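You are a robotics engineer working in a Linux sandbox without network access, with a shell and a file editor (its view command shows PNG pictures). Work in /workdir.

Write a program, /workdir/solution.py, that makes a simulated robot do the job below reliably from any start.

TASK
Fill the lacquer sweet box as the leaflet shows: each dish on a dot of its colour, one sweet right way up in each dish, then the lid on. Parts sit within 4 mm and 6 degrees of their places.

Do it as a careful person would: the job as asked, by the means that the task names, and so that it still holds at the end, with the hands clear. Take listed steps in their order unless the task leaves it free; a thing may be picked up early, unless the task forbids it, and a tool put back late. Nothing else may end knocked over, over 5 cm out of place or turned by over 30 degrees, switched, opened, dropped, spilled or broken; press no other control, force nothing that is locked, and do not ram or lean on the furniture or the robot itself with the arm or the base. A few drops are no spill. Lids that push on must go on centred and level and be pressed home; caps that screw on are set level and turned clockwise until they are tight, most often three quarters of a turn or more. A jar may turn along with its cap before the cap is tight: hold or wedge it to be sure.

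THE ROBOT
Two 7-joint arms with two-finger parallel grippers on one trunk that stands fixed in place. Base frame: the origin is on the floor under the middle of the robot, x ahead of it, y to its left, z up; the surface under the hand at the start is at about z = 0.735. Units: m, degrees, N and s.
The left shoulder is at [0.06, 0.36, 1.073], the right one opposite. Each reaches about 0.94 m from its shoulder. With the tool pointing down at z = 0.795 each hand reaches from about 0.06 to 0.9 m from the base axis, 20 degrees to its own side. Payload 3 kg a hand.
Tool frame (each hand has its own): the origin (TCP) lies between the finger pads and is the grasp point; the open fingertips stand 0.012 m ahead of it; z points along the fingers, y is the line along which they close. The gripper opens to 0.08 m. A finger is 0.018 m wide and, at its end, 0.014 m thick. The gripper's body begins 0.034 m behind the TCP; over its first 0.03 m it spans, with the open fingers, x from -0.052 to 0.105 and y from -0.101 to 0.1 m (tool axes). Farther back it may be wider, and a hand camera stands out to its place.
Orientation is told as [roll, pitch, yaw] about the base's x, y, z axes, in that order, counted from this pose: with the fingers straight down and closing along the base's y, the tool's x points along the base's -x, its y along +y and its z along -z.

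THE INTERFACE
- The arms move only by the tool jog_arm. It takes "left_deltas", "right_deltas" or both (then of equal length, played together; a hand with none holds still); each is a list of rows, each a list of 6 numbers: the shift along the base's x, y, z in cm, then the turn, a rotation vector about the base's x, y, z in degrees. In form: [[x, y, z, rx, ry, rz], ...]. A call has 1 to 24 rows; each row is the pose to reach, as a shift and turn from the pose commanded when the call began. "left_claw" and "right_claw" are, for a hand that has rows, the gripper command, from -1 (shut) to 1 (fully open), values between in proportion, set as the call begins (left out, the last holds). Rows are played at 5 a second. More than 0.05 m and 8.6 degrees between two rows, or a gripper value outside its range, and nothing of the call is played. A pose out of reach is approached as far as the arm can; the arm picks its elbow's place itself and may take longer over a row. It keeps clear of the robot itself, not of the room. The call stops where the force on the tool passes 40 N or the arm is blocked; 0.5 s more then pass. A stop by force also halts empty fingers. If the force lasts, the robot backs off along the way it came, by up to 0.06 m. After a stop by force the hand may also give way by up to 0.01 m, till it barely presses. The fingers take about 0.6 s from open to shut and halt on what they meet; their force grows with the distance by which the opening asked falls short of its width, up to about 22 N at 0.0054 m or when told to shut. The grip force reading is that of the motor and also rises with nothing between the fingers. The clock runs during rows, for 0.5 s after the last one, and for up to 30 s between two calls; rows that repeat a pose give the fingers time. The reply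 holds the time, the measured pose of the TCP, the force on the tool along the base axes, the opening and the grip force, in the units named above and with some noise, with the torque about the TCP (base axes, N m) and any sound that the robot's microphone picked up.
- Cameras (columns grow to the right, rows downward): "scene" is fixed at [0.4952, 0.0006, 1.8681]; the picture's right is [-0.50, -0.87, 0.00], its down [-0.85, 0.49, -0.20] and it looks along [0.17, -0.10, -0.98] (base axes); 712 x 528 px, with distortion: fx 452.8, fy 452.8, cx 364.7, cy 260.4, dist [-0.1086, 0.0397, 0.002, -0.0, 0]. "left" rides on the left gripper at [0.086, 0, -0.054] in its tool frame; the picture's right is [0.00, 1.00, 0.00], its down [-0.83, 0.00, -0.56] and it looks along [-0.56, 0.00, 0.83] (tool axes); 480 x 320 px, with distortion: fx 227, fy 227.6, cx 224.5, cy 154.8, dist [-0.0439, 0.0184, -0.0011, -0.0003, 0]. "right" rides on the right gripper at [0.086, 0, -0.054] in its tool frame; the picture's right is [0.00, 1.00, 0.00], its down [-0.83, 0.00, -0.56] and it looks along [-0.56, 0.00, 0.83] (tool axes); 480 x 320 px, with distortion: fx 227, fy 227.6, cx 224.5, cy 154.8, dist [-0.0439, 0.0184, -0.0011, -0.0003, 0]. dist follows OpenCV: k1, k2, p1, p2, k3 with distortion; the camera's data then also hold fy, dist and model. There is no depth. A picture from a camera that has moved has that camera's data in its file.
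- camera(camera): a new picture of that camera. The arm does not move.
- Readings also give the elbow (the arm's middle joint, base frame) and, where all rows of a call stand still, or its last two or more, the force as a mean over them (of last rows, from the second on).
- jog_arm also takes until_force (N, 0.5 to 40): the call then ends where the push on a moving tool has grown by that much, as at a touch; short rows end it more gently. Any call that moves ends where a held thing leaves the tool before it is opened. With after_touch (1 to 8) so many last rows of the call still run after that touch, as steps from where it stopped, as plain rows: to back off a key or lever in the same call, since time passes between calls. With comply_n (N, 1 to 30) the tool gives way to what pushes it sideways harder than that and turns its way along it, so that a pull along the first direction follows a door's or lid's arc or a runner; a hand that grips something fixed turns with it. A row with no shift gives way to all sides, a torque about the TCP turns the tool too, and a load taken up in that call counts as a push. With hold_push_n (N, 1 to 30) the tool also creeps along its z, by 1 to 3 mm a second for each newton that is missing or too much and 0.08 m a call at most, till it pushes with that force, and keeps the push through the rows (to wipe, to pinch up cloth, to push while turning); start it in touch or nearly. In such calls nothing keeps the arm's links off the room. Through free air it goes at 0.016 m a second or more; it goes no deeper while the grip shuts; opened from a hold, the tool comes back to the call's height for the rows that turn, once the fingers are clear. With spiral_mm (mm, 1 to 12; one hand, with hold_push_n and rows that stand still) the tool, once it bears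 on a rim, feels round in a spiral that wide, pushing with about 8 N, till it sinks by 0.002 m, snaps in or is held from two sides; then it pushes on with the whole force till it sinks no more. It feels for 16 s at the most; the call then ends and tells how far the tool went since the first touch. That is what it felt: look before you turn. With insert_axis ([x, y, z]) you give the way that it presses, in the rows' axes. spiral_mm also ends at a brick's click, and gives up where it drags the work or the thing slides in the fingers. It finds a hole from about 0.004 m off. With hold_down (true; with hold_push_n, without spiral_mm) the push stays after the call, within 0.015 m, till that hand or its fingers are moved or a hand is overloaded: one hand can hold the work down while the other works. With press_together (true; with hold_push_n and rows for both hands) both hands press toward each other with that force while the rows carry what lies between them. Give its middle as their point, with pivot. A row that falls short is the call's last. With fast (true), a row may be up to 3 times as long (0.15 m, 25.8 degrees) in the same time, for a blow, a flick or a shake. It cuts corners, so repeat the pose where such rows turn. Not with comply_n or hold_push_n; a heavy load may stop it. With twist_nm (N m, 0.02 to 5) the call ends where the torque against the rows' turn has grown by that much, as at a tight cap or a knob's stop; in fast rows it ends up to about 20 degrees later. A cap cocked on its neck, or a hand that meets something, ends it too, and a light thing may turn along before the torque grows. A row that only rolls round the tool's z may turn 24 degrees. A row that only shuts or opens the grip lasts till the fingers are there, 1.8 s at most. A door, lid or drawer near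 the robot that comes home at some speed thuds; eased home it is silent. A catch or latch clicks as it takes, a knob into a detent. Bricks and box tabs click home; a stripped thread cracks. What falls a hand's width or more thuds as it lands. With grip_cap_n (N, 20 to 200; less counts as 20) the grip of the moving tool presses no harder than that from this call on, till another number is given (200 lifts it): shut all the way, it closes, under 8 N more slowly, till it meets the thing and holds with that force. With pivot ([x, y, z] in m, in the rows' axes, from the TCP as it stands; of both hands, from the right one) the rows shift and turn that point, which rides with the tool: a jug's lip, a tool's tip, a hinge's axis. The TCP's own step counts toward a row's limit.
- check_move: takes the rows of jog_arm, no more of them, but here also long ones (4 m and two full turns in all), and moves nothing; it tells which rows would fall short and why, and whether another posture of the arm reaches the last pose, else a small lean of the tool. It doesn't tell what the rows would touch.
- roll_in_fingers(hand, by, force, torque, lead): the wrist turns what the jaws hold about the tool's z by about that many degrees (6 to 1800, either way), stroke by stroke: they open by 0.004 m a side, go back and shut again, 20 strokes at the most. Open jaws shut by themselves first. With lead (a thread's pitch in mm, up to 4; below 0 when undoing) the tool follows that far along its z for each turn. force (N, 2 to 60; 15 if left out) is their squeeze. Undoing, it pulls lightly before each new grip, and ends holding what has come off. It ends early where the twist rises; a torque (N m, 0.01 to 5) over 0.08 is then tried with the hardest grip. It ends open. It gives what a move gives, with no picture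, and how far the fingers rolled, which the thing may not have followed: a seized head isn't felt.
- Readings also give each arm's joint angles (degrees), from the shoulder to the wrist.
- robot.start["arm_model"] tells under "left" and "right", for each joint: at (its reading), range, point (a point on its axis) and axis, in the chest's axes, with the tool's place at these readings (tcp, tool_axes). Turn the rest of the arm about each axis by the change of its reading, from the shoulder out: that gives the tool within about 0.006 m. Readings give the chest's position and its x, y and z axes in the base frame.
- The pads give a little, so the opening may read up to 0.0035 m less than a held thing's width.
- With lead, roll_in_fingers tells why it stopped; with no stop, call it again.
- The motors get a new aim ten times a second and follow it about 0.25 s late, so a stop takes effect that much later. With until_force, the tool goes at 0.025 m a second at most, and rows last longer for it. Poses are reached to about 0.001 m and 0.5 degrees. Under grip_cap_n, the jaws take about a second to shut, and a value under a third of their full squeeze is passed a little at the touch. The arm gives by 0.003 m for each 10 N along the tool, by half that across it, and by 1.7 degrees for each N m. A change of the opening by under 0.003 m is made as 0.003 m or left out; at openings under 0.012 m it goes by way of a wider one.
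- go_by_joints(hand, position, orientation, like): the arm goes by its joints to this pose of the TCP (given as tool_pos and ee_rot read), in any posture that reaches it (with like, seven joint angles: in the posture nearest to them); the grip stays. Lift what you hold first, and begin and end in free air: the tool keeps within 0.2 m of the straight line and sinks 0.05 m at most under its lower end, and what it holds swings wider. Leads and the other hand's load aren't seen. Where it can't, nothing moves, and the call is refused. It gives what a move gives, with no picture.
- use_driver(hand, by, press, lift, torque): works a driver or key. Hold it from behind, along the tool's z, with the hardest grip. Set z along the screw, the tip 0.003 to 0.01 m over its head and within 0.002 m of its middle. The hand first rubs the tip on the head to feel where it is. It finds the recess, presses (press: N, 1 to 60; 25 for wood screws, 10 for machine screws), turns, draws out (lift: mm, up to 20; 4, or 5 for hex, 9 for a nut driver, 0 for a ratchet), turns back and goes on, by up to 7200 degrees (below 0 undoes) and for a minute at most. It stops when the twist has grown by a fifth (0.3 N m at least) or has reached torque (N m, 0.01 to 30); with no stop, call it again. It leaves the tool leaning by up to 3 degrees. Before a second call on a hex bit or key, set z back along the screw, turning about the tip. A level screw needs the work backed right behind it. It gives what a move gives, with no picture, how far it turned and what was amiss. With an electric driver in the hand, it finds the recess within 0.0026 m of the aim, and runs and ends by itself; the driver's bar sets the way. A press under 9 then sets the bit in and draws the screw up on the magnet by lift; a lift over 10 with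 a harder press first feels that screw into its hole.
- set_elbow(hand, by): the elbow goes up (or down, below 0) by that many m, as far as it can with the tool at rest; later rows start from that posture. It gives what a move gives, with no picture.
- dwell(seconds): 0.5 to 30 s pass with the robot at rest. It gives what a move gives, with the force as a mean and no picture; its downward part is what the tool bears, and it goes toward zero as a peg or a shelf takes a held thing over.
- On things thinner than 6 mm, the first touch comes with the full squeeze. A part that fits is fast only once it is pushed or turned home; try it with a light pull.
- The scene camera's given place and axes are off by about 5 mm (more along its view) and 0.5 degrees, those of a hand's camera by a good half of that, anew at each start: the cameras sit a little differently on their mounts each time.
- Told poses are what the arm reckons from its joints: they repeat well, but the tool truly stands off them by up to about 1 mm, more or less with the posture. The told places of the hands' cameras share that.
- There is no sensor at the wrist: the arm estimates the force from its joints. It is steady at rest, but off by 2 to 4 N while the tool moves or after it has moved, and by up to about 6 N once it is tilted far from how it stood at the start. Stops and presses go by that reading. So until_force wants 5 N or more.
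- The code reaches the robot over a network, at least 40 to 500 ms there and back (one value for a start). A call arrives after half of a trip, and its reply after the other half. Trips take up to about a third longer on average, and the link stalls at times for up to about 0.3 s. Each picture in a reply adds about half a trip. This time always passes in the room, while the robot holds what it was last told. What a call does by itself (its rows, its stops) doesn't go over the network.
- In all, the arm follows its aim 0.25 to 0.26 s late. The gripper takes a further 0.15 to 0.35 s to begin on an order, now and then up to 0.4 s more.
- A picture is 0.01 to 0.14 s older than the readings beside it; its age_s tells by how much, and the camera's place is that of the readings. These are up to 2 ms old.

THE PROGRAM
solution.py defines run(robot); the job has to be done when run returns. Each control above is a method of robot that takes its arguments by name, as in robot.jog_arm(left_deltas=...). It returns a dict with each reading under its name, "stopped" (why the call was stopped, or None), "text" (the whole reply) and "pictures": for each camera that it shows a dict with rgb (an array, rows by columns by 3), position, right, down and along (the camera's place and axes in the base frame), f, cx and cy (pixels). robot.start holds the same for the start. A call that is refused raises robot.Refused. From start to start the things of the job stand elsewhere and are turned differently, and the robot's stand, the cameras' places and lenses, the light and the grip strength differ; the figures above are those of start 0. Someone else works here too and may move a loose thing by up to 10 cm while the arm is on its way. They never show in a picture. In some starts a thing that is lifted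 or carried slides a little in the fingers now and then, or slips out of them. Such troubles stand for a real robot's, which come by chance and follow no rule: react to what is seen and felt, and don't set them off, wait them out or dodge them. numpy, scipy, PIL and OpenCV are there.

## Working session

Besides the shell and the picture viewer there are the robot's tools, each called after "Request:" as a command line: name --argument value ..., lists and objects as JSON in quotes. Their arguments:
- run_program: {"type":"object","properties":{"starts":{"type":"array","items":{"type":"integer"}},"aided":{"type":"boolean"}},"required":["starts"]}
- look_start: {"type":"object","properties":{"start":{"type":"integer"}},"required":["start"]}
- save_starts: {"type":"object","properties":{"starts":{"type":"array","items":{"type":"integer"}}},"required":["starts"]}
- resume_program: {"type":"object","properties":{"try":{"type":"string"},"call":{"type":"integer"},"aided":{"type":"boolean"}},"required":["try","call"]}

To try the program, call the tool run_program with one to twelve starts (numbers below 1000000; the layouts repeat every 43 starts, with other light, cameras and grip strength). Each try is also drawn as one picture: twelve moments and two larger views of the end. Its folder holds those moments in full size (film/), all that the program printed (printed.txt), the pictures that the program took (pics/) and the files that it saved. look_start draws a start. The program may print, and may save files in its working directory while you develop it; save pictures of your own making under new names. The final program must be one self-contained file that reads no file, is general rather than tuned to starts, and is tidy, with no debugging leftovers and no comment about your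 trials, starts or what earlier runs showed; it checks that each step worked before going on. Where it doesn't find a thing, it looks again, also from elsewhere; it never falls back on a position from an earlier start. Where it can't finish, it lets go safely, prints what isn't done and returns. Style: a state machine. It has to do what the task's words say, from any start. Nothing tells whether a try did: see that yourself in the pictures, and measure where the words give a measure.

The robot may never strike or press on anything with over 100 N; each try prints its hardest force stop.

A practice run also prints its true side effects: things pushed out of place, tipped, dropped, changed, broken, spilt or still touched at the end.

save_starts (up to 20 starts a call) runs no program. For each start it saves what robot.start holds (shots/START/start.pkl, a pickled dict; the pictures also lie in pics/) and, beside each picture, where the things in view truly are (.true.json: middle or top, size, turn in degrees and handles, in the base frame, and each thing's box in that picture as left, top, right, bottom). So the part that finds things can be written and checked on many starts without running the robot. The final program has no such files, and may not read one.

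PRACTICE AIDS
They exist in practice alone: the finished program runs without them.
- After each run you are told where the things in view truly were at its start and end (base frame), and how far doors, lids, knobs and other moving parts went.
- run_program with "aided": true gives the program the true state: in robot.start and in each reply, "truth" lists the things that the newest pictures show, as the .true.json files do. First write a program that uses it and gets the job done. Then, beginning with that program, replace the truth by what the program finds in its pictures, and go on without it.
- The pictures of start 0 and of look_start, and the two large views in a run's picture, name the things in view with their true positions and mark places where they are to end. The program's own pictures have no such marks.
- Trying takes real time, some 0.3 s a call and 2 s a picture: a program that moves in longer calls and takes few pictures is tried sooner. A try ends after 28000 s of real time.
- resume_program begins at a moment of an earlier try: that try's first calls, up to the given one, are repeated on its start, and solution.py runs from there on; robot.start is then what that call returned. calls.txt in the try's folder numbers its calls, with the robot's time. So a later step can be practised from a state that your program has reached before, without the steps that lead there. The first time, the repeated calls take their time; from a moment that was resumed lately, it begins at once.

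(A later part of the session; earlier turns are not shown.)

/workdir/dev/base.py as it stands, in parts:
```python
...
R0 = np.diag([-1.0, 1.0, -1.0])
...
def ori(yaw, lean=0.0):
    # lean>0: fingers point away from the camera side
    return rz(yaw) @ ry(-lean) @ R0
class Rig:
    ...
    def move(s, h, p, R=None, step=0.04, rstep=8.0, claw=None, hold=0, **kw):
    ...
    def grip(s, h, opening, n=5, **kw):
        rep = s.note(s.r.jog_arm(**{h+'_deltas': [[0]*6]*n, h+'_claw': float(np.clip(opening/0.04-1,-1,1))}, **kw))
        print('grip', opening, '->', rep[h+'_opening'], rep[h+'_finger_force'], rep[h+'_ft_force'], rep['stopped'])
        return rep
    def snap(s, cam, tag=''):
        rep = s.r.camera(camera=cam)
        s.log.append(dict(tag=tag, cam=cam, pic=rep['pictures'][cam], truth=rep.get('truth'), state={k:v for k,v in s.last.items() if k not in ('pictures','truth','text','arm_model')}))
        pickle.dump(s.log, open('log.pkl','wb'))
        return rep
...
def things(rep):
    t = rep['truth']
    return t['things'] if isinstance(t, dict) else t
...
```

View /tmp/a.png

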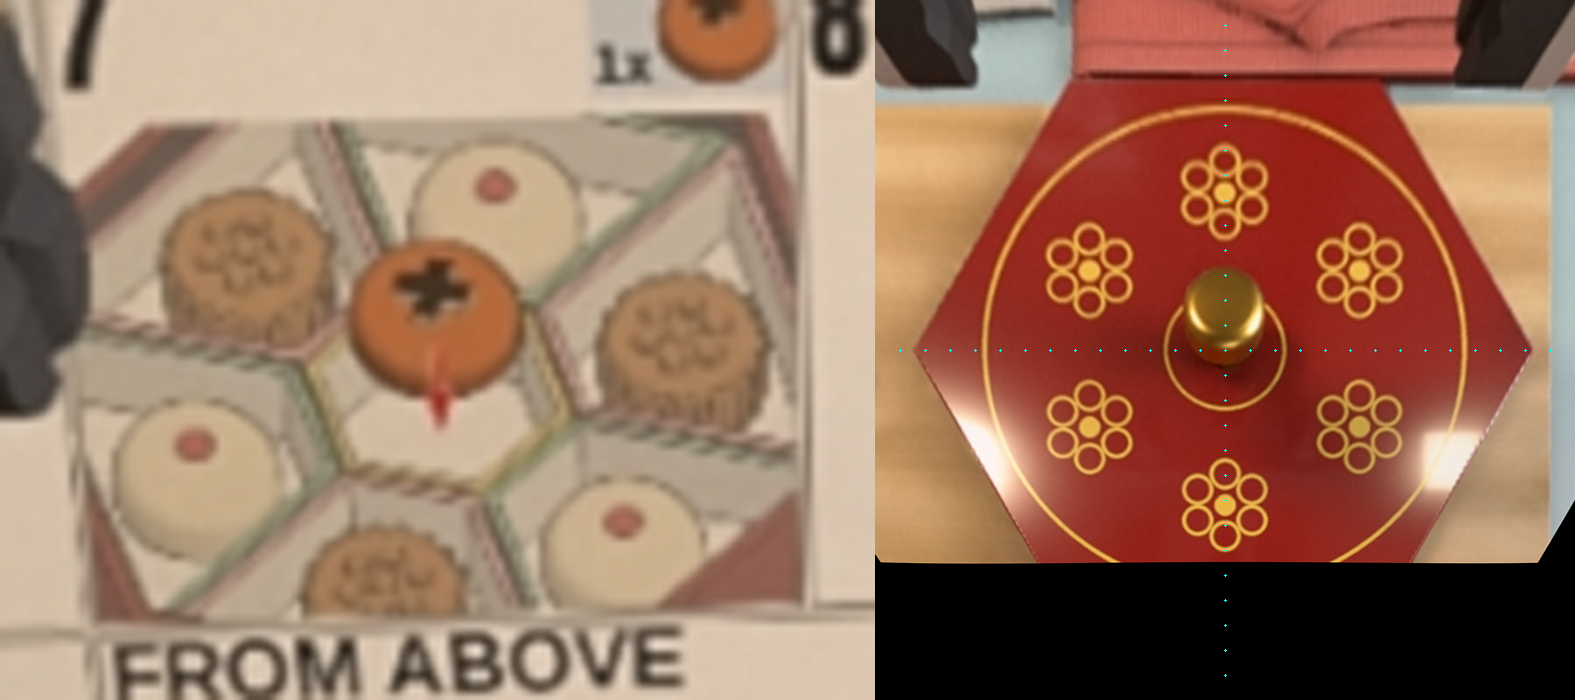

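View /tmp/b.png

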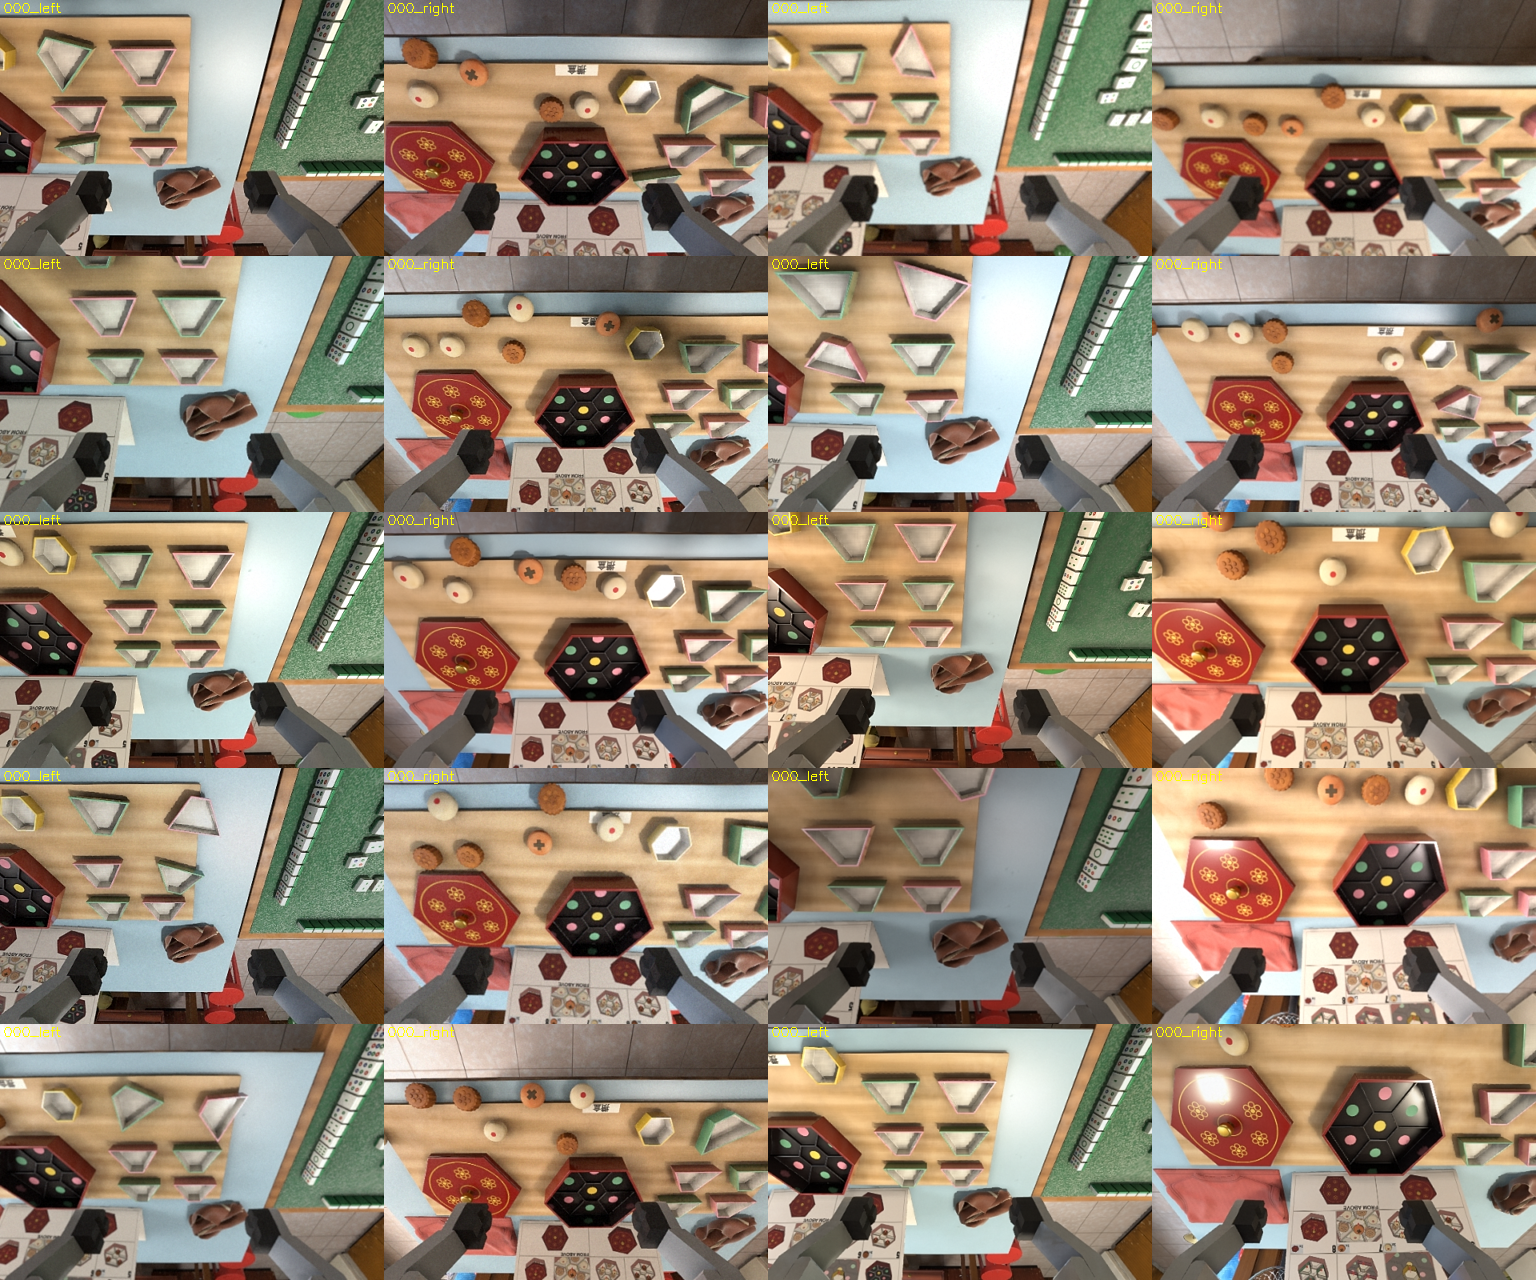

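```bash
cd /workdir; python3 - <<'E'
import pickle,numpy as np,sys
sys.path.insert(0,'dev')
from base import *
out=[]
for r in ('005','007','008'):
  for l in pickle.load(open(f'runs/{r}_start1/log.pkl','rb')):
    if l['cam']!='right': continue
    p=l['pic'];s=l['state'];R=Rot.from_euler('xyz',s['right_ee_rot'],degrees=True).as_matrix()@R0
    A=np.array([p['right'],p['down'],p['along']]).T
    B=R.T@A; an=np.arctan2(-B[0,2],B[2,2]); 
    out.append(np.r_[R.T@(p['position']-s['right_tool_pos'])*1000,np.degrees([an,B[0,0],B[2,0]])])
out=np.array(out);print(len(out),out.mean(0).round(3),out.std(0).round(3))
E
sed -i "s/        pickle.dump(s.log, open('log.pkl','wb'))//" dev/base.py
cat > dev/c1.py <<'E'
def T(g,name): return [t for t in things(g.last) if name in t['name']]
def near(g,t): 
    return min(T(g,t['name']),key=lambda u: np.hypot(u['centre'][0]-t['centre'][0],u['centre'][1]-t['centre'][1]))
def wrap(a,per,mid): return (a-mid+per/2)%per-per/2+mid
def run(robot):
    import sys; sys.stdout=open("out.txt","w",buffering=1)
    g = Rig(robot)
    try: body(g)
    finally: pickle.dump(g.log, open('log.pkl','wb'))
def body(g):
    b=T(g,'board'); x=T(g,'lacquer sweet box'); l=T(g,'lid')[0]
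    box=np.array(b[0]['centre'][:2])+[0.058,0] if b else np.array(x[0]['centre'][:2]) if x else np.array(l['centre'][:2])+[0.006,0.305]
    def look(h,p,R,tag,**kw):
        g.move(h,p,R,step=0.048,hold=1,**kw); g.snap(h,tag); g.log[-1]['box']=box
    def over(c,z,yaw,ahead=0): return [c[0]+ahead*np.cos(np.radians(yaw)),c[1]+ahead*np.sin(np.radians(yaw)),z]
    h='left'
    look(h,[box[0]-0.10,box[1]+0.33,1.0],ori(0,-10),'survey')
    far=max(T(g,'fan'),key=lambda t:t['centre'][0]-0.1*t['centre'][1]); c=far['centre']
    look(h,[c[0]-0.06,c[1],0.90],ori(0),'dish')
    look(h,[c[0]-0.01,c[1]+0.035,0.85],ori(-205,-22),'dish')
    c=min(T(g,'fan'),key=lambda t:t['centre'][0]-t['centre'][1])['centre']
    for yaw,z in ((-150,0.86),(-60,0.89),(30,0.85)): look(h,over(c,z,yaw),ori(yaw),'cal')
    g.move(h,[0.40,0.5,1.0],ori(0),step=0.048)
    h='right'
    for dy in (-0.33,0.18,-0.05): look(h,[box[0]-0.13,box[1]+dy,1.0],ori(0,-10),'survey')
    for yaw,z,a in ((-75,0.87,0),(0,0.90,-0.0),(90,0.85,0),(180,0.88,0.02)): look(h,over(box,z,yaw,a),ori(yaw),'cal')
    c=T(g,'lid')[0]['centre']
    look(h,over(c,0.90,0),ori(0),'lid'); look(h,over(c,0.83,0),ori(0),'lid',claw=0.2)
    done=set()
    for t in sorted(T(g,'moon')+T(g,'pastry')+T(g,'persim'),key=lambda t:t['centre'][1]):
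        c=t['centre']; yaw=0 if t['tilt'] else np.random.choice([0,45,90,-45])
        look(h,over(c,0.87,yaw,0.04),ori(yaw),'sweet',claw=0.6)
        c=near(g,t)['centre']
        look(h,over(c,0.815,yaw,0.0),ori(yaw),'sweet')
        t=near(g,t); c=t['centre']
        if not t['tilt'] and t['name'] not in done and c[2]>0.755 and c[0]<box[0]-0.185:
            done.add(t['name']); z=0.747+0.012+0.008
            g.move(h,over(c,0.80,yaw),ori(yaw)); g.move(h,over(c,z,yaw),step=0.01,until_force=8)
            g.grip(h,{'m':0.038,'w':0.036,'d':0.0395}[t['name'][0]])
            look(h,over(c,0.825,yaw),ori(yaw),'heldsweet')
            g.move(h,over(c,z+0.001,yaw),step=0.02); g.grip(h,0.06,n=3); g.move(h,over(c,0.82,yaw))
    for t in (T(g,'yellow')[0],min(T(g,'fan'),key=lambda t:t['centre'][0]+0.7*t['centre'][1])):
        c=t['centre']; yaw=wrap(t['yaw'],180 if 'fan' in t['name'] else 60,60)
        look(h,over(c,0.89,yaw,0.02),ori(yaw),'dish',claw=-0.62)
        t=near(g,t); c=t['centre']; yaw=wrap(t['yaw'],180 if 'fan' in t['name'] else 60,60)
        look(h,over(c,0.83,yaw),ori(yaw),'dish')
        t=near(g,t); c=t['centre']; yaw=wrap(t['yaw'],180 if 'fan' in t['name'] else 60,60)
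        g.move(h,over(c,0.795,yaw),ori(yaw)); g.move(h,over(c,0.773,yaw),step=0.01,until_force=8); g.grip(h,0.05,n=4)
        g.move(h,over(c,0.84,yaw))
        if 'fan' in t['name']:
            a=wrap(t['yaw']+270,60,0)*0+np.random.choice([120,180,240]); d=wrap(a-(t['yaw']+270),360,0)
            if not -100<yaw+d<200: d=wrap(180-(t['yaw']+270),360,0); a=180
            p=box+0.0625*np.array([np.cos(np.radians(a)),np.sin(np.radians(a))]); y2=yaw+d
        else: p=box; y2=90
        look(h,over(p,0.83,y2),ori(y2),'helddish')
        g.move(h,over(p,0.84,y2)); g.move(h,over(c,0.84,yaw),ori(yaw)); g.move(h,over(c,0.774,yaw),step=0.02); g.grip(h,0.015,n=3); g.move(h,over(c,0.84,yaw))
E
cat dev/base.py dev/c1.py > solution.py
```

```text
37 [ 8.6287e+01  6.7600e-01 -5.4858e+01  3.4184e+01  1.0800e-01 -5.2000e-02] [0.811 0.298 0.438 0.087 0.051 0.076]
```

Request:
run_program --starts '[4,17,25,33,16,57]' --aided true

```text
start 4: the program ran to its end; ended at 124 s after 97 calls; force stops 0; side effects: none; picture: runs/010_start4/film.png
truly, at the start (base frame, m): pink fan dish middle [0.856, 0.142, 0.761], turned -90.0 degrees; mooncake middle [0.64, -0.434, 0.759], turned -117.0 degrees; green fan dish middle [0.856, 0.0, 0.761], turned -90.0 degrees; white pastry middle [0.622, -0.205, 0.759], turned -90.0 degrees; pink fan dish middle [0.751, 0.0, 0.761], turned -90.0 degrees; mooncake middle [0.628, -0.611, 0.759], turned -15.0 degrees; green fan dish middle [0.751, 0.142, 0.761], turned -90.0 degrees; white pastry middle [0.623, -0.51, 0.759], turned -45.0 degrees; pink fan dish middle [0.633, 0.142, 0.761], turned -157.0 degrees; mooncake middle [0.579, -0.281, 0.759], turned -145.0 degrees; green fan dish middle [0.646, 0.0, 0.761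], turned -90.0 degrees; white pastry middle [0.554, -0.605, 0.753], turned -114.0 degrees; yellow six-sided dish middle [0.618, -0.125, 0.761], turned -90.0 degrees; dried persimmon middle [0.648, -0.362, 0.757], turned 179.0 degrees; lacquer lid middle [0.792, -0.535, 0.768], turned -90.0 degrees; sweet box board middle [0.74, -0.23, 0.741], turned -90.0 degrees
truly, at the end (base frame, m): pink fan dish middle [0.856, 0.142, 0.761], turned -90.0 degrees; mooncake middle [0.64, -0.434, 0.759], turned -117.0 degrees; green fan dish middle [0.856, 0.0, 0.761], turned -90.0 degrees; white pastry middle [0.622, -0.205, 0.759], turned -90.0 degrees; pink fan dish middle [0.751, 0.0, 0.761], turned -90.0 degrees; mooncake middle [0.628, -0.611, 0.759], turned -15.0 degrees; green fan dish middle [0.751, 0.142, 0.761], turned -90.0 degrees; white pastry middle [0.623, -0.51, 0.759], turned -45.0 degrees; pink fan dish middle [0.633, 0.142, 0.761], turned -157.0 degrees; mooncake middle [0.579, -0.281, 0.759], turned -145.0 degrees; green fan dish middle [0.645, 0.0, 0.761], turned -90.0 degrees; white pastry middle [0.554, -0.605, 0.753], turned -114.0 degrees; yellow six-sided dish middle [0.619, -0.125, 0.761], turned -90.0 degrees; dried persimmon middle [0.648, -0.362, 0.757], turned 179.0 degrees; lacquer lid middle [0.804, -0.492, 0.768], turned -90.0 degrees; sweet box board middle [0.74, -0.23, 0.741], turned -90.0 degrees

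start 17: the program ran to its end; ended at 133 s after 97 calls; force stops 0; side effects: none; picture: runs/010_start17/film.png
truly, at the start (base frame, m): pink fan dish middle [0.756, 0.092, 0.761], turned -90.0 degrees; mooncake middle [0.522, -0.474, 0.759], turned -90.0 degrees; green fan dish middle [0.756, -0.05, 0.761], turned -90.0 degrees; white pastry middle [0.461, -0.06, 0.755], turned -97.0 degrees; pink fan dish middle [0.651, -0.05, 0.761], turned -90.0 degrees; mooncake middle [0.544, -0.775, 0.747], turned -4.0 degrees; green fan dish middle [0.651, 0.092, 0.761], turned -90.0 degrees; white pastry middle [0.534, -0.314, 0.759], turned -128.0 degrees; pink fan dish middle [0.546, 0.092, 0.761], turned -90.0 degrees; mooncake middle [0.483, -0.405, 0.759], turned 160.0 degrees; green fan dish middle [0.546, -0.05, 0.761], turned -90.0 degrees; white pastry middle [0.522, -0.62, 0.759], turned -90.0 degrees; yellow six-sided dish middle [0.5, -0.173, 0.761], turned 159.0 degrees; dried persimmon middle [0.454, -0.479, 0.751], turned -130.0 degrees; lacquer lid middle [0.692, -0.585, 0.768], turned -90.0 degrees; sweet box board middle [0.64, -0.28, 0.741], turned -90.0 degrees
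truly, at the end (base frame, m): pink fan dish middle [0.756, 0.092, 0.761], turned -90.0 degrees; mooncake middle [0.522, -0.474, 0.759], turned -90.0 degrees; green fan dish middle [0.756, -0.05, 0.761], turned -90.0 degrees; white pastry middle [0.461, -0.06, 0.755], turned -97.0 degrees; pink fan dish middle [0.651, -0.05, 0.761], turned -90.0 degrees; mooncake middle [0.544, -0.775, 0.747], turned -4.0 degrees; green fan dish middle [0.651, 0.092, 0.761], turned -90.0 degrees; white pastry middle [0.534, -0.314, 0.759], turned -128.0 degrees; pink fan dish middle [0.546, 0.092, 0.761], turned -90.0 degrees; mooncake middle [0.483, -0.405, 0.759], turned 160.0 degrees; green fan dish middle [0.546, -0.05, 0.761], turned -90.0 degrees; white pastry middle [0.522, -0.62, 0.759], turned -90.0 degrees; yellow six-sided dish middle [0.5, -0.172, 0.761], turned 159.0 degrees; dried persimmon middle [0.454, -0.479, 0.751], turned -130.0 degrees; lacquer lid middle [0.692, -0.585, 0.768], turned -90.0 degrees; sweet box board middle [0.64, -0.28, 0.741], turned -90.0 degrees

start 25: the program ran to its end; ended at 152 s after 97 calls; force stops 0; side effects: none; picture: runs/010_start25/film.png
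truly, at the start (base frame, m): pink fan dish middle [0.756, 0.142, 0.761], turned -90.0 degrees; mooncake middle [0.5, -0.432, 0.759], turned -56.0 degrees; green fan dish middle [0.756, 0.0, 0.761], turned -90.0 degrees; white pastry middle [0.522, -0.205, 0.759], turned -90.0 degrees; pink fan dish middle [0.651, 0.0, 0.761], turned -90.0 degrees; mooncake middle [0.559, -0.561, 0.759], turned -90.0 degrees; green fan dish middle [0.651, 0.142, 0.761], turned -90.0 degrees; white pastry middle [0.456, -0.528, 0.754], turned 7.0 degrees; pink fan dish middle [0.548, 0.198, 0.761], turned -76.0 degrees; mooncake middle [0.522, -0.278, 0.759], turned -90.0 degrees; green fan dish middle [0.546, 0.0, 0.761], turned -90.0 degrees; white pastry middle [0.474, -0.723, 0.747], turned 89.0 degrees; yellow six-sided dish middle [0.518, -0.125, 0.761], turned -90.0 degrees; dried persimmon middle [0.522, -0.351, 0.757], turned -90.0 degrees; lacquer lid middle [0.709, -0.558, 0.768], turned 88.0 degrees; sweet box board middle [0.64, -0.23, 0.741], turned -90.0 degrees
truly, at the end (base frame, m): pink fan dish middle [0.756, 0.142, 0.761], turned -90.0 degrees; mooncake middle [0.5, -0.432, 0.759], turned -56.0 degrees; green fan dish middle [0.756, 0.0, 0.761], turned -90.0 degrees; white pastry middle [0.522, -0.205, 0.759], turned -90.0 degrees; pink fan dish middle [0.651, 0.0, 0.761], turned -90.0 degrees; mooncake middle [0.559, -0.561, 0.759], turned -90.0 degrees; green fan dish middle [0.651, 0.142, 0.761], turned -90.0 degrees; white pastry middle [0.456, -0.528, 0.754], turned 7.0 degrees; pink fan dish middle [0.548, 0.198, 0.761], turned -76.0 degrees; mooncake middle [0.522, -0.278, 0.759], turned -90.0 degrees; green fan dish middle [0.546, 0.0, 0.761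], turned -90.0 degrees; white pastry middle [0.474, -0.723, 0.747], turned 89.0 degrees; yellow six-sided dish middle [0.519, -0.125, 0.761], turned -90.0 degrees; dried persimmon middle [0.522, -0.351, 0.757], turned -90.0 degrees; lacquer lid middle [0.709, -0.558, 0.768], turned 88.0 degrees; sweet box board middle [0.64, -0.23, 0.741], turned -90.0 degrees

start 33: the program ran to its end; ended at 148 s after 98 calls; force stops 0; side effects: none; picture: runs/010_start33/film.png
truly, at the start (base frame, m): pink fan dish middle [0.756, 0.242, 0.761], turned -90.0 degrees; mooncake middle [0.453, -0.212, 0.753], turned 111.0 degrees; green fan dish middle [0.756, 0.1, 0.761], turned -90.0 degrees; white pastry middle [0.455, -0.146, 0.754], turned 98.0 degrees; pink fan dish middle [0.651, 0.1, 0.761], turned -90.0 degrees; mooncake middle [0.455, -0.509, 0.754], turned -58.0 degrees; green fan dish middle [0.651, 0.242, 0.761], turned -90.0 degrees; white pastry middle [0.544, -0.387, 0.759], turned -2.0 degrees; pink fan dish middle [0.546, 0.242, 0.761], turned -90.0 degrees; mooncake middle [0.505, -0.299, 0.759], turned 116.0 degrees; green fan dish middle [0.546, 0.1, 0.761], turned -90.0 degrees; white pastry middle [0.488, -0.61, 0.747], turned 31.0 degrees; yellow six-sided dish middle [0.488, -0.02, 0.761], turned -32.0 degrees; dried persimmon middle [0.46, -0.402, 0.753], turned -32.0 degrees; lacquer lid middle [0.692, -0.435, 0.768], turned -90.0 degrees; lacquer sweet box middle [0.698, -0.13, 0.77], turned -90.0 degrees
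truly, at the end (base frame, m): pink fan dish middle [0.756, 0.242, 0.761], turned -90.0 degrees; mooncake middle [0.452, -0.212, 0.753], turned 111.0 degrees; green fan dish middle [0.756, 0.1, 0.761], turned -90.0 degrees; white pastry middle [0.455, -0.146, 0.754], turned 98.0 degrees; pink fan dish middle [0.651, 0.1, 0.761], turned -90.0 degrees; mooncake middle [0.454, -0.509, 0.754], turned -58.0 degrees; green fan dish middle [0.651, 0.242, 0.761], turned -90.0 degrees; white pastry middle [0.544, -0.387, 0.759], turned -2.0 degrees; pink fan dish middle [0.546, 0.242, 0.761], turned -90.0 degrees; mooncake middle [0.491, -0.304, 0.759], turned 118.0 degrees; green fan dish middle [0.547, 0.1, 0.761], turned -90.0 degrees; white pastry middle [0.488, -0.61, 0.747], turned 31.0 degrees; yellow six-sided dish middle [0.49, 0.021, 0.761], turned -32.0 degrees; dried persimmon middle [0.46, -0.402, 0.753], turned -32.0 degrees; lacquer lid middle [0.692, -0.435, 0.768], turned -90.0 degrees; nine-dot tile middle [0.398, 0.56, 0.74], turned 0.0 degrees

start 16: the program ran to its end; ended at 167 s after 97 calls; force stops 0; side effects: none; picture: runs/010_start16/film.png
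truly, at the start (base frame, m): pink fan dish middle [0.756, 0.292, 0.761], turned -90.0 degrees; mooncake middle [0.481, -0.273, 0.759], turned -24.0 degrees; green fan dish middle [0.756, 0.15, 0.761], turned -90.0 degrees; white pastry middle [0.523, -0.194, 0.759], turned 56.0 degrees; pink fan dish middle [0.651, 0.15, 0.761], turned -90.0 degrees; mooncake middle [0.496, -0.543, 0.754], turned -145.0 degrees; green fan dish middle [0.651, 0.292, 0.761], turned -90.0 degrees; white pastry middle [0.522, -0.347, 0.759], turned -90.0 degrees; pink fan dish middle [0.546, 0.292, 0.761], turned -90.0 degrees; mooncake middle [0.463, 0.1, 0.757], turned -179.0 degrees; green fan dish middle [0.546, 0.15, 0.761], turned -90.0 degrees; white pastry middle [0.594, -0.564, 0.747], turned 163.0 degrees; yellow six-sided dish middle [0.518, 0.025, 0.761], turned -90.0 degrees; dried persimmon middle [0.461, -0.124, 0.753], turned -174.0 degrees; lacquer lid middle [0.692, -0.385, 0.768], turned -90.0 degrees; sweet box board middle [0.64, -0.08, 0.741], turned -90.0 degrees
truly, at the end (base frame, m): pink fan dish middle [0.756, 0.292, 0.761], turned -90.0 degrees; mooncake middle [0.481, -0.273, 0.759], turned -24.0 degrees; green fan dish middle [0.756, 0.15, 0.761], turned -90.0 degrees; white pastry middle [0.523, -0.194, 0.759], turned 56.0 degrees; pink fan dish middle [0.651, 0.15, 0.761], turned -90.0 degrees; mooncake middle [0.496, -0.543, 0.754], turned -145.0 degrees; green fan dish middle [0.651, 0.292, 0.761], turned -90.0 degrees; white pastry middle [0.522, -0.347, 0.759], turned -90.0 degrees; pink fan dish middle [0.546, 0.292, 0.761], turned -90.0 degrees; mooncake middle [0.463, 0.1, 0.757], turned -179.0 degrees; green fan dish middle [0.546,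 0.151, 0.761], turned -90.0 degrees; white pastry middle [0.594, -0.564, 0.747], turned 163.0 degrees; yellow six-sided dish middle [0.518, 0.025, 0.761], turned -90.0 degrees; dried persimmon middle [0.461, -0.124, 0.753], turned -174.0 degrees; lacquer lid middle [0.692, -0.385, 0.768], turned -90.0 degrees; sweet box board middle [0.64, -0.08, 0.741], turned -90.0 degrees

start 57: the program ran to its end; ended at 119 s after 97 calls; force stops 1, the hardest at 40 N; side effects: none; picture: runs/010_start57/film.png
truly, at the start (base frame, m): pink fan dish middle [0.856, 0.142, 0.761], turned -90.0 degrees; mooncake middle [0.622, -0.424, 0.759], turned -90.0 degrees; green fan dish middle [0.87, -0.016, 0.761], turned -106.0 degrees; white pastry middle [0.622, -0.205, 0.759], turned -90.0 degrees; pink fan dish middle [0.753, -0.035, 0.761], turned -91.0 degrees; mooncake middle [0.552, -0.686, 0.753], turned -177.0 degrees; green fan dish middle [0.751, 0.142, 0.761], turned -90.0 degrees; white pastry middle [0.622, -0.497, 0.759], turned -90.0 degrees; pink fan dish middle [0.609, 0.149, 0.761], turned 163.0 degrees; mooncake middle [0.589, -0.284, 0.759], turned -153.0 degrees; green fan dish middle [0.646, 0.0, 0.761], turned -90.0 degrees; white pastry middle [0.56, -0.572, 0.755], turned -53.0 degrees; yellow six-sided dish middle [0.618, -0.125, 0.761], turned -90.0 degrees; dried persimmon middle [0.555, -0.409, 0.751], turned 98.0 degrees; lacquer lid middle [0.792, -0.535, 0.768], turned -90.0 degrees; nine-dot tile middle [0.498, 0.46, 0.74], turned 0.0 degrees
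truly, at the end (base frame, m): pink fan dish middle [0.856, 0.142, 0.761], turned -90.0 degrees; mooncake middle [0.622, -0.424, 0.759], turned -90.0 degrees; green fan dish middle [0.87, -0.016, 0.761], turned -106.0 degrees; pink fan dish middle [0.753, -0.035, 0.761], turned -91.0 degrees; green fan dish middle [0.751, 0.142, 0.761], turned -90.0 degrees; white pastry middle [0.622, -0.497, 0.759], turned -90.0 degrees; pink fan dish middle [0.609, 0.149, 0.761], turned 163.0 degrees; green fan dish middle [0.645, 0.0, 0.761], turned -91.0 degrees; yellow six-sided dish middle [0.623, -0.089, 0.761], turned -89.0 degrees; dried persimmon middle [0.555, -0.409, 0.751], turned 98.0 degrees; lacquer lid middle [0.792, -0.535, 0.768], turned -90.0 degrees; sweet box board middle [0.74, -0.23, 0.741], turned -90.0 degrees; lacquer sweet box middle [0.798, -0.23, 0.77], turned -90.0 degrees; six-dot tile middle [0.558, 0.46, 0.74], turned -1.0 degrees; five-dot tile middle [0.589, 0.46, 0.74], turned 0.0 degrees; one-bamboo tile middle [0.62, 0.46, 0.74], turned 0.0 degrees
```

```bash
cd /workdir; ls runs; grep -h STOP runs/01*/out.txt | cut -c1-150 | sort | uniq -c
```

```text
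004_start11
005_start1
006_start1
007_start1
008_start1
009_start1
010_start16
010_start17
010_start25
010_start33
010_start4
010_start57
      1 STOP stopped in row 4 (right hand): the force on the tool passed its limit at 40 N (the readings are from after the stop); the commanded pose is now t
```

```bash
cd /workdir; python3 - <<'E'
import pickle,numpy as np,sys
sys.path.insert(0,'dev')
from base import *
np.set_printoptions(suppress=True,linewidth=150)
for r in ('4','17'):
  for l in pickle.load(open(f'runs/010_start{r}/log.pkl','rb'))[:22]:
    h=l['cam']
    p=l['pic'];s=l['state'];R=Rot.from_euler('xyz',s[h+'_ee_rot'],degrees=True).as_matrix()@R0
    A=np.array([p['right'],p['down'],p['along']]).T
    B=R.T@A; an=np.arctan2(-B[0,2],B[2,2]); 
    print(h[0],l['tag'],np.r_[R.T@(p['position']-s[h+'_tool_pos'])*1000,np.degrees([an,B[0,0],B[2,0]])].round(2),s[h+'_ee_rot'],p['age_s'])
E
python3 - <<'E'
import pickle,numpy as np,sys
sys.path.insert(0,'/workdir/dev')
from base import *
np.set_printoptions(suppress=True,linewidth=150)
for h in ('left','right'):
  o=[]
  for i in range(45):
    s=pickle.load(open(f'/workdir/shots/{i}/start.pkl','rb'));p=s['pictures'][h]
    R=Rot.from_euler('xyz',s[h+'_ee_rot'],degrees=True).as_matrix()@R0
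    A=np.array([p['right'],p['down'],p['along']]).T
    B=R.T@A; an=np.arctan2(-B[0,2],B[2,2]); 
    o.append(np.r_[R.T@(p['position']-s[h+'_tool_pos'])*1000,np.degrees([an,B[0,0],B[2,0]]),p['f'],p['cx'],p['cy'],p['dist'][0],s[h+'_tool_pos']])
  print(np.mean(o,0).round(3),np.std(o,0).round(3))
E
```

```text
l survey [ 86.38  -0.97 -54.05  34.13   0.15   0.01] [0.0, 9.9, 0.1] 0.021
l dish [ 86.26  -0.81 -54.31  34.07   0.13  -0.01] [0.1, 1.2, 0.0] 0.04
l dish [ 86.89   0.33 -54.    34.34   0.09  -0.03] [-5.4, 19.1, 121.4] 0.042
l cal [ 87.06   0.92 -53.99  34.33   0.11  -0.04] [-5.4, 19.1, 121.9] 0.043
l cal [ 87.04   0.09 -53.92  34.35   0.19  -0.  ] [-5.4, 19.1, 121.8] 0.025
l cal [ 86.84  -0.63 -54.45  34.21   0.16  -0.04] [-0.1, 0.1, 30.2] 0.044
r survey [ 85.47   0.4  -55.1   34.18   0.15   0.06] [0.0, 10.0, 0.0] 0.038
r survey [ 85.15   0.43 -55.18  34.12   0.07  -0.03] [-0.1, 9.9, 0.1] 0.04
r survey [ 85.04   0.3  -55.1   34.16   0.14   0.05] [0.0, 9.9, 0.0] 0.041
r cal [ 85.77   1.34 -54.9   34.16   0.15   0.08] [0.1, 0.4, -75.0] 0.046
r cal [ 85.1    0.4  -55.15  34.11   0.12  -0.  ] [0.1, -0.1, 0.0] 0.038
r cal [ 86.    -1.65 -55.    34.23   0.08  -0.09] [0.0, 0.0, 89.9] 0.024
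r cal [ 87.5    0.04 -54.85  34.3    0.07   0.04] [0.2, -0.1, 179.9] 0.033
r lid [ 84.8    0.2  -54.95  34.12   0.16   0.02] [-0.2, -0.1, 0.2] 0.033
r lid [ 84.79   0.21 -54.96  34.16   0.11  -0.02] [-0.1, 0.3, -0.2] 0.026
r sweet [ 85.11   0.05 -55.05  34.12   0.13  -0.06] [-0.1, -0.3, -0.1] 0.036
r sweet [ 85.09   0.4  -55.05  34.18   0.11  -0.03] [0.1, 0.3, 0.0] 0.028
r sweet [ 85.     0.1  -54.65  34.17   0.12  -0.07] [-0.1, -0.1, 0.0] 0.03
r sweet [ 84.9    0.3  -55.15  34.12   0.11  -0.06] [-0.1, -0.1, 0.0] 0.046
r sweet [ 85.02  -1.1  -54.56  34.22   0.08  -0.09] [0.4, 0.1, 45.1] 0.03
r sweet [ 85.25  -0.92 -54.85  34.24   0.1   -0.03] [0.0, -0.1, 45.0] 0.046
r sweet [ 85.58   0.89 -55.05  34.16   0.14   0.09] [0.1, 0.1, -44.8] 0.018
l survey [ 86.93  -0.67 -54.53  34.21   0.02   0.09] [0.1, 9.7, 0.1] 0.022
l dish [ 86.68  -0.55 -54.25  34.22   0.05   0.04] [-0.1, 0.3, -0.1] 0.053
l dish [ 86.69   1.29 -54.51  34.2   -0.    -0.  ] [-5.2, 19.5, 125.0] 0.029
l cal [ 86.84   1.19 -54.25  34.15   0.08   0.04] [-5.2, 19.4, 125.4] 0.051
l cal [ 86.68   0.55 -54.04  34.14   0.07  -0.04] [-5.3, 19.4, 125.4] 0.054
l cal [ 86.89  -0.46 -54.45  34.2    0.04  -0.03] [0.3, -0.1, 30.2] 0.028
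r survey [ 85.16  -0.27 -55.18  34.19  -0.     0.02] [0.0, 9.9, 0.1] 0.041
r survey [ 85.25  -0.77 -55.03  34.26   0.02   0.03] [0.0, 10.0, 0.1] 0.032
r survey [ 84.85  -0.48 -54.97  34.21   0.07   0.09] [-0.1, 10.1, -0.3] 0.023
r cal [ 85.49   0.86 -54.8   34.28   0.14   0.01] [0.0, 0.0, -75.0] 0.052
r cal [ 85.    -0.36 -54.9   34.21  -0.04   0.08] [0.2, 0.0, 0.1] 0.026
r cal [ 86.61  -0.79 -54.45  34.12  -0.06  -0.02] [-0.1, -0.1, 90.2] 0.043
r cal [ 87.3    0.35 -55.1   34.23   0.02  -0.05] [-0.2, 0.0, 179.7] 0.027
r lid [ 85.19  -0.66 -54.91  34.24   0.08   0.08] [0.3, 0.2, 0.1] 0.048
r lid [ 85.01  -0.5  -54.75  34.24   0.03   0.03] [0.0, -0.1, 0.2] 0.028
r sweet [ 86.89  -1.45 -54.8   34.18   0.04  -0.01] [-0.2, 0.0, 89.7] 0.029
r sweet [ 86.42  -1.54 -54.8   34.09   0.    -0.01] [-0.1, -0.2, 90.3] 0.052
r sweet [ 85.69  -0.67 -54.86  34.23   0.08   0.07] [0.4, 0.1, -0.1] 0.036
r sweet [ 85.29  -0.3  -54.85  34.24   0.06   0.08] [-0.1, 0.3, 0.0] 0.049
r sweet [ 85.11  -0.74 -55.09  34.19   0.08   0.03] [-0.3, -0.2, -0.1] 0.026
r sweet [ 84.7   -0.76 -55.01  34.19   0.09   0.06] [0.4, 0.0, -0.1] 0.03
r sweet [ 84.6   -0.39 -55.    34.31   0.03   0.06] [-0.3, 0.0, 0.0] 0.053
[ 86.058   0.093 -54.331  34.219  -0.006  -0.001 227.    224.5   154.8    -0.044   0.565   0.197   1.047] [0.583 0.601 0.148 0.053 0.065 0.049 0.    0.    0.    0.    0.051 0.065 0.03 ]
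[ 86.327   0.193 -54.858  34.217  -0.014   0.001 227.    224.5   154.8    -0.044   0.54   -0.26    1.043] [0.875 0.739 0.143 0.058 0.069 0.045 0.    0.    0.    0.    0.051 0.066 0.03 ]
```

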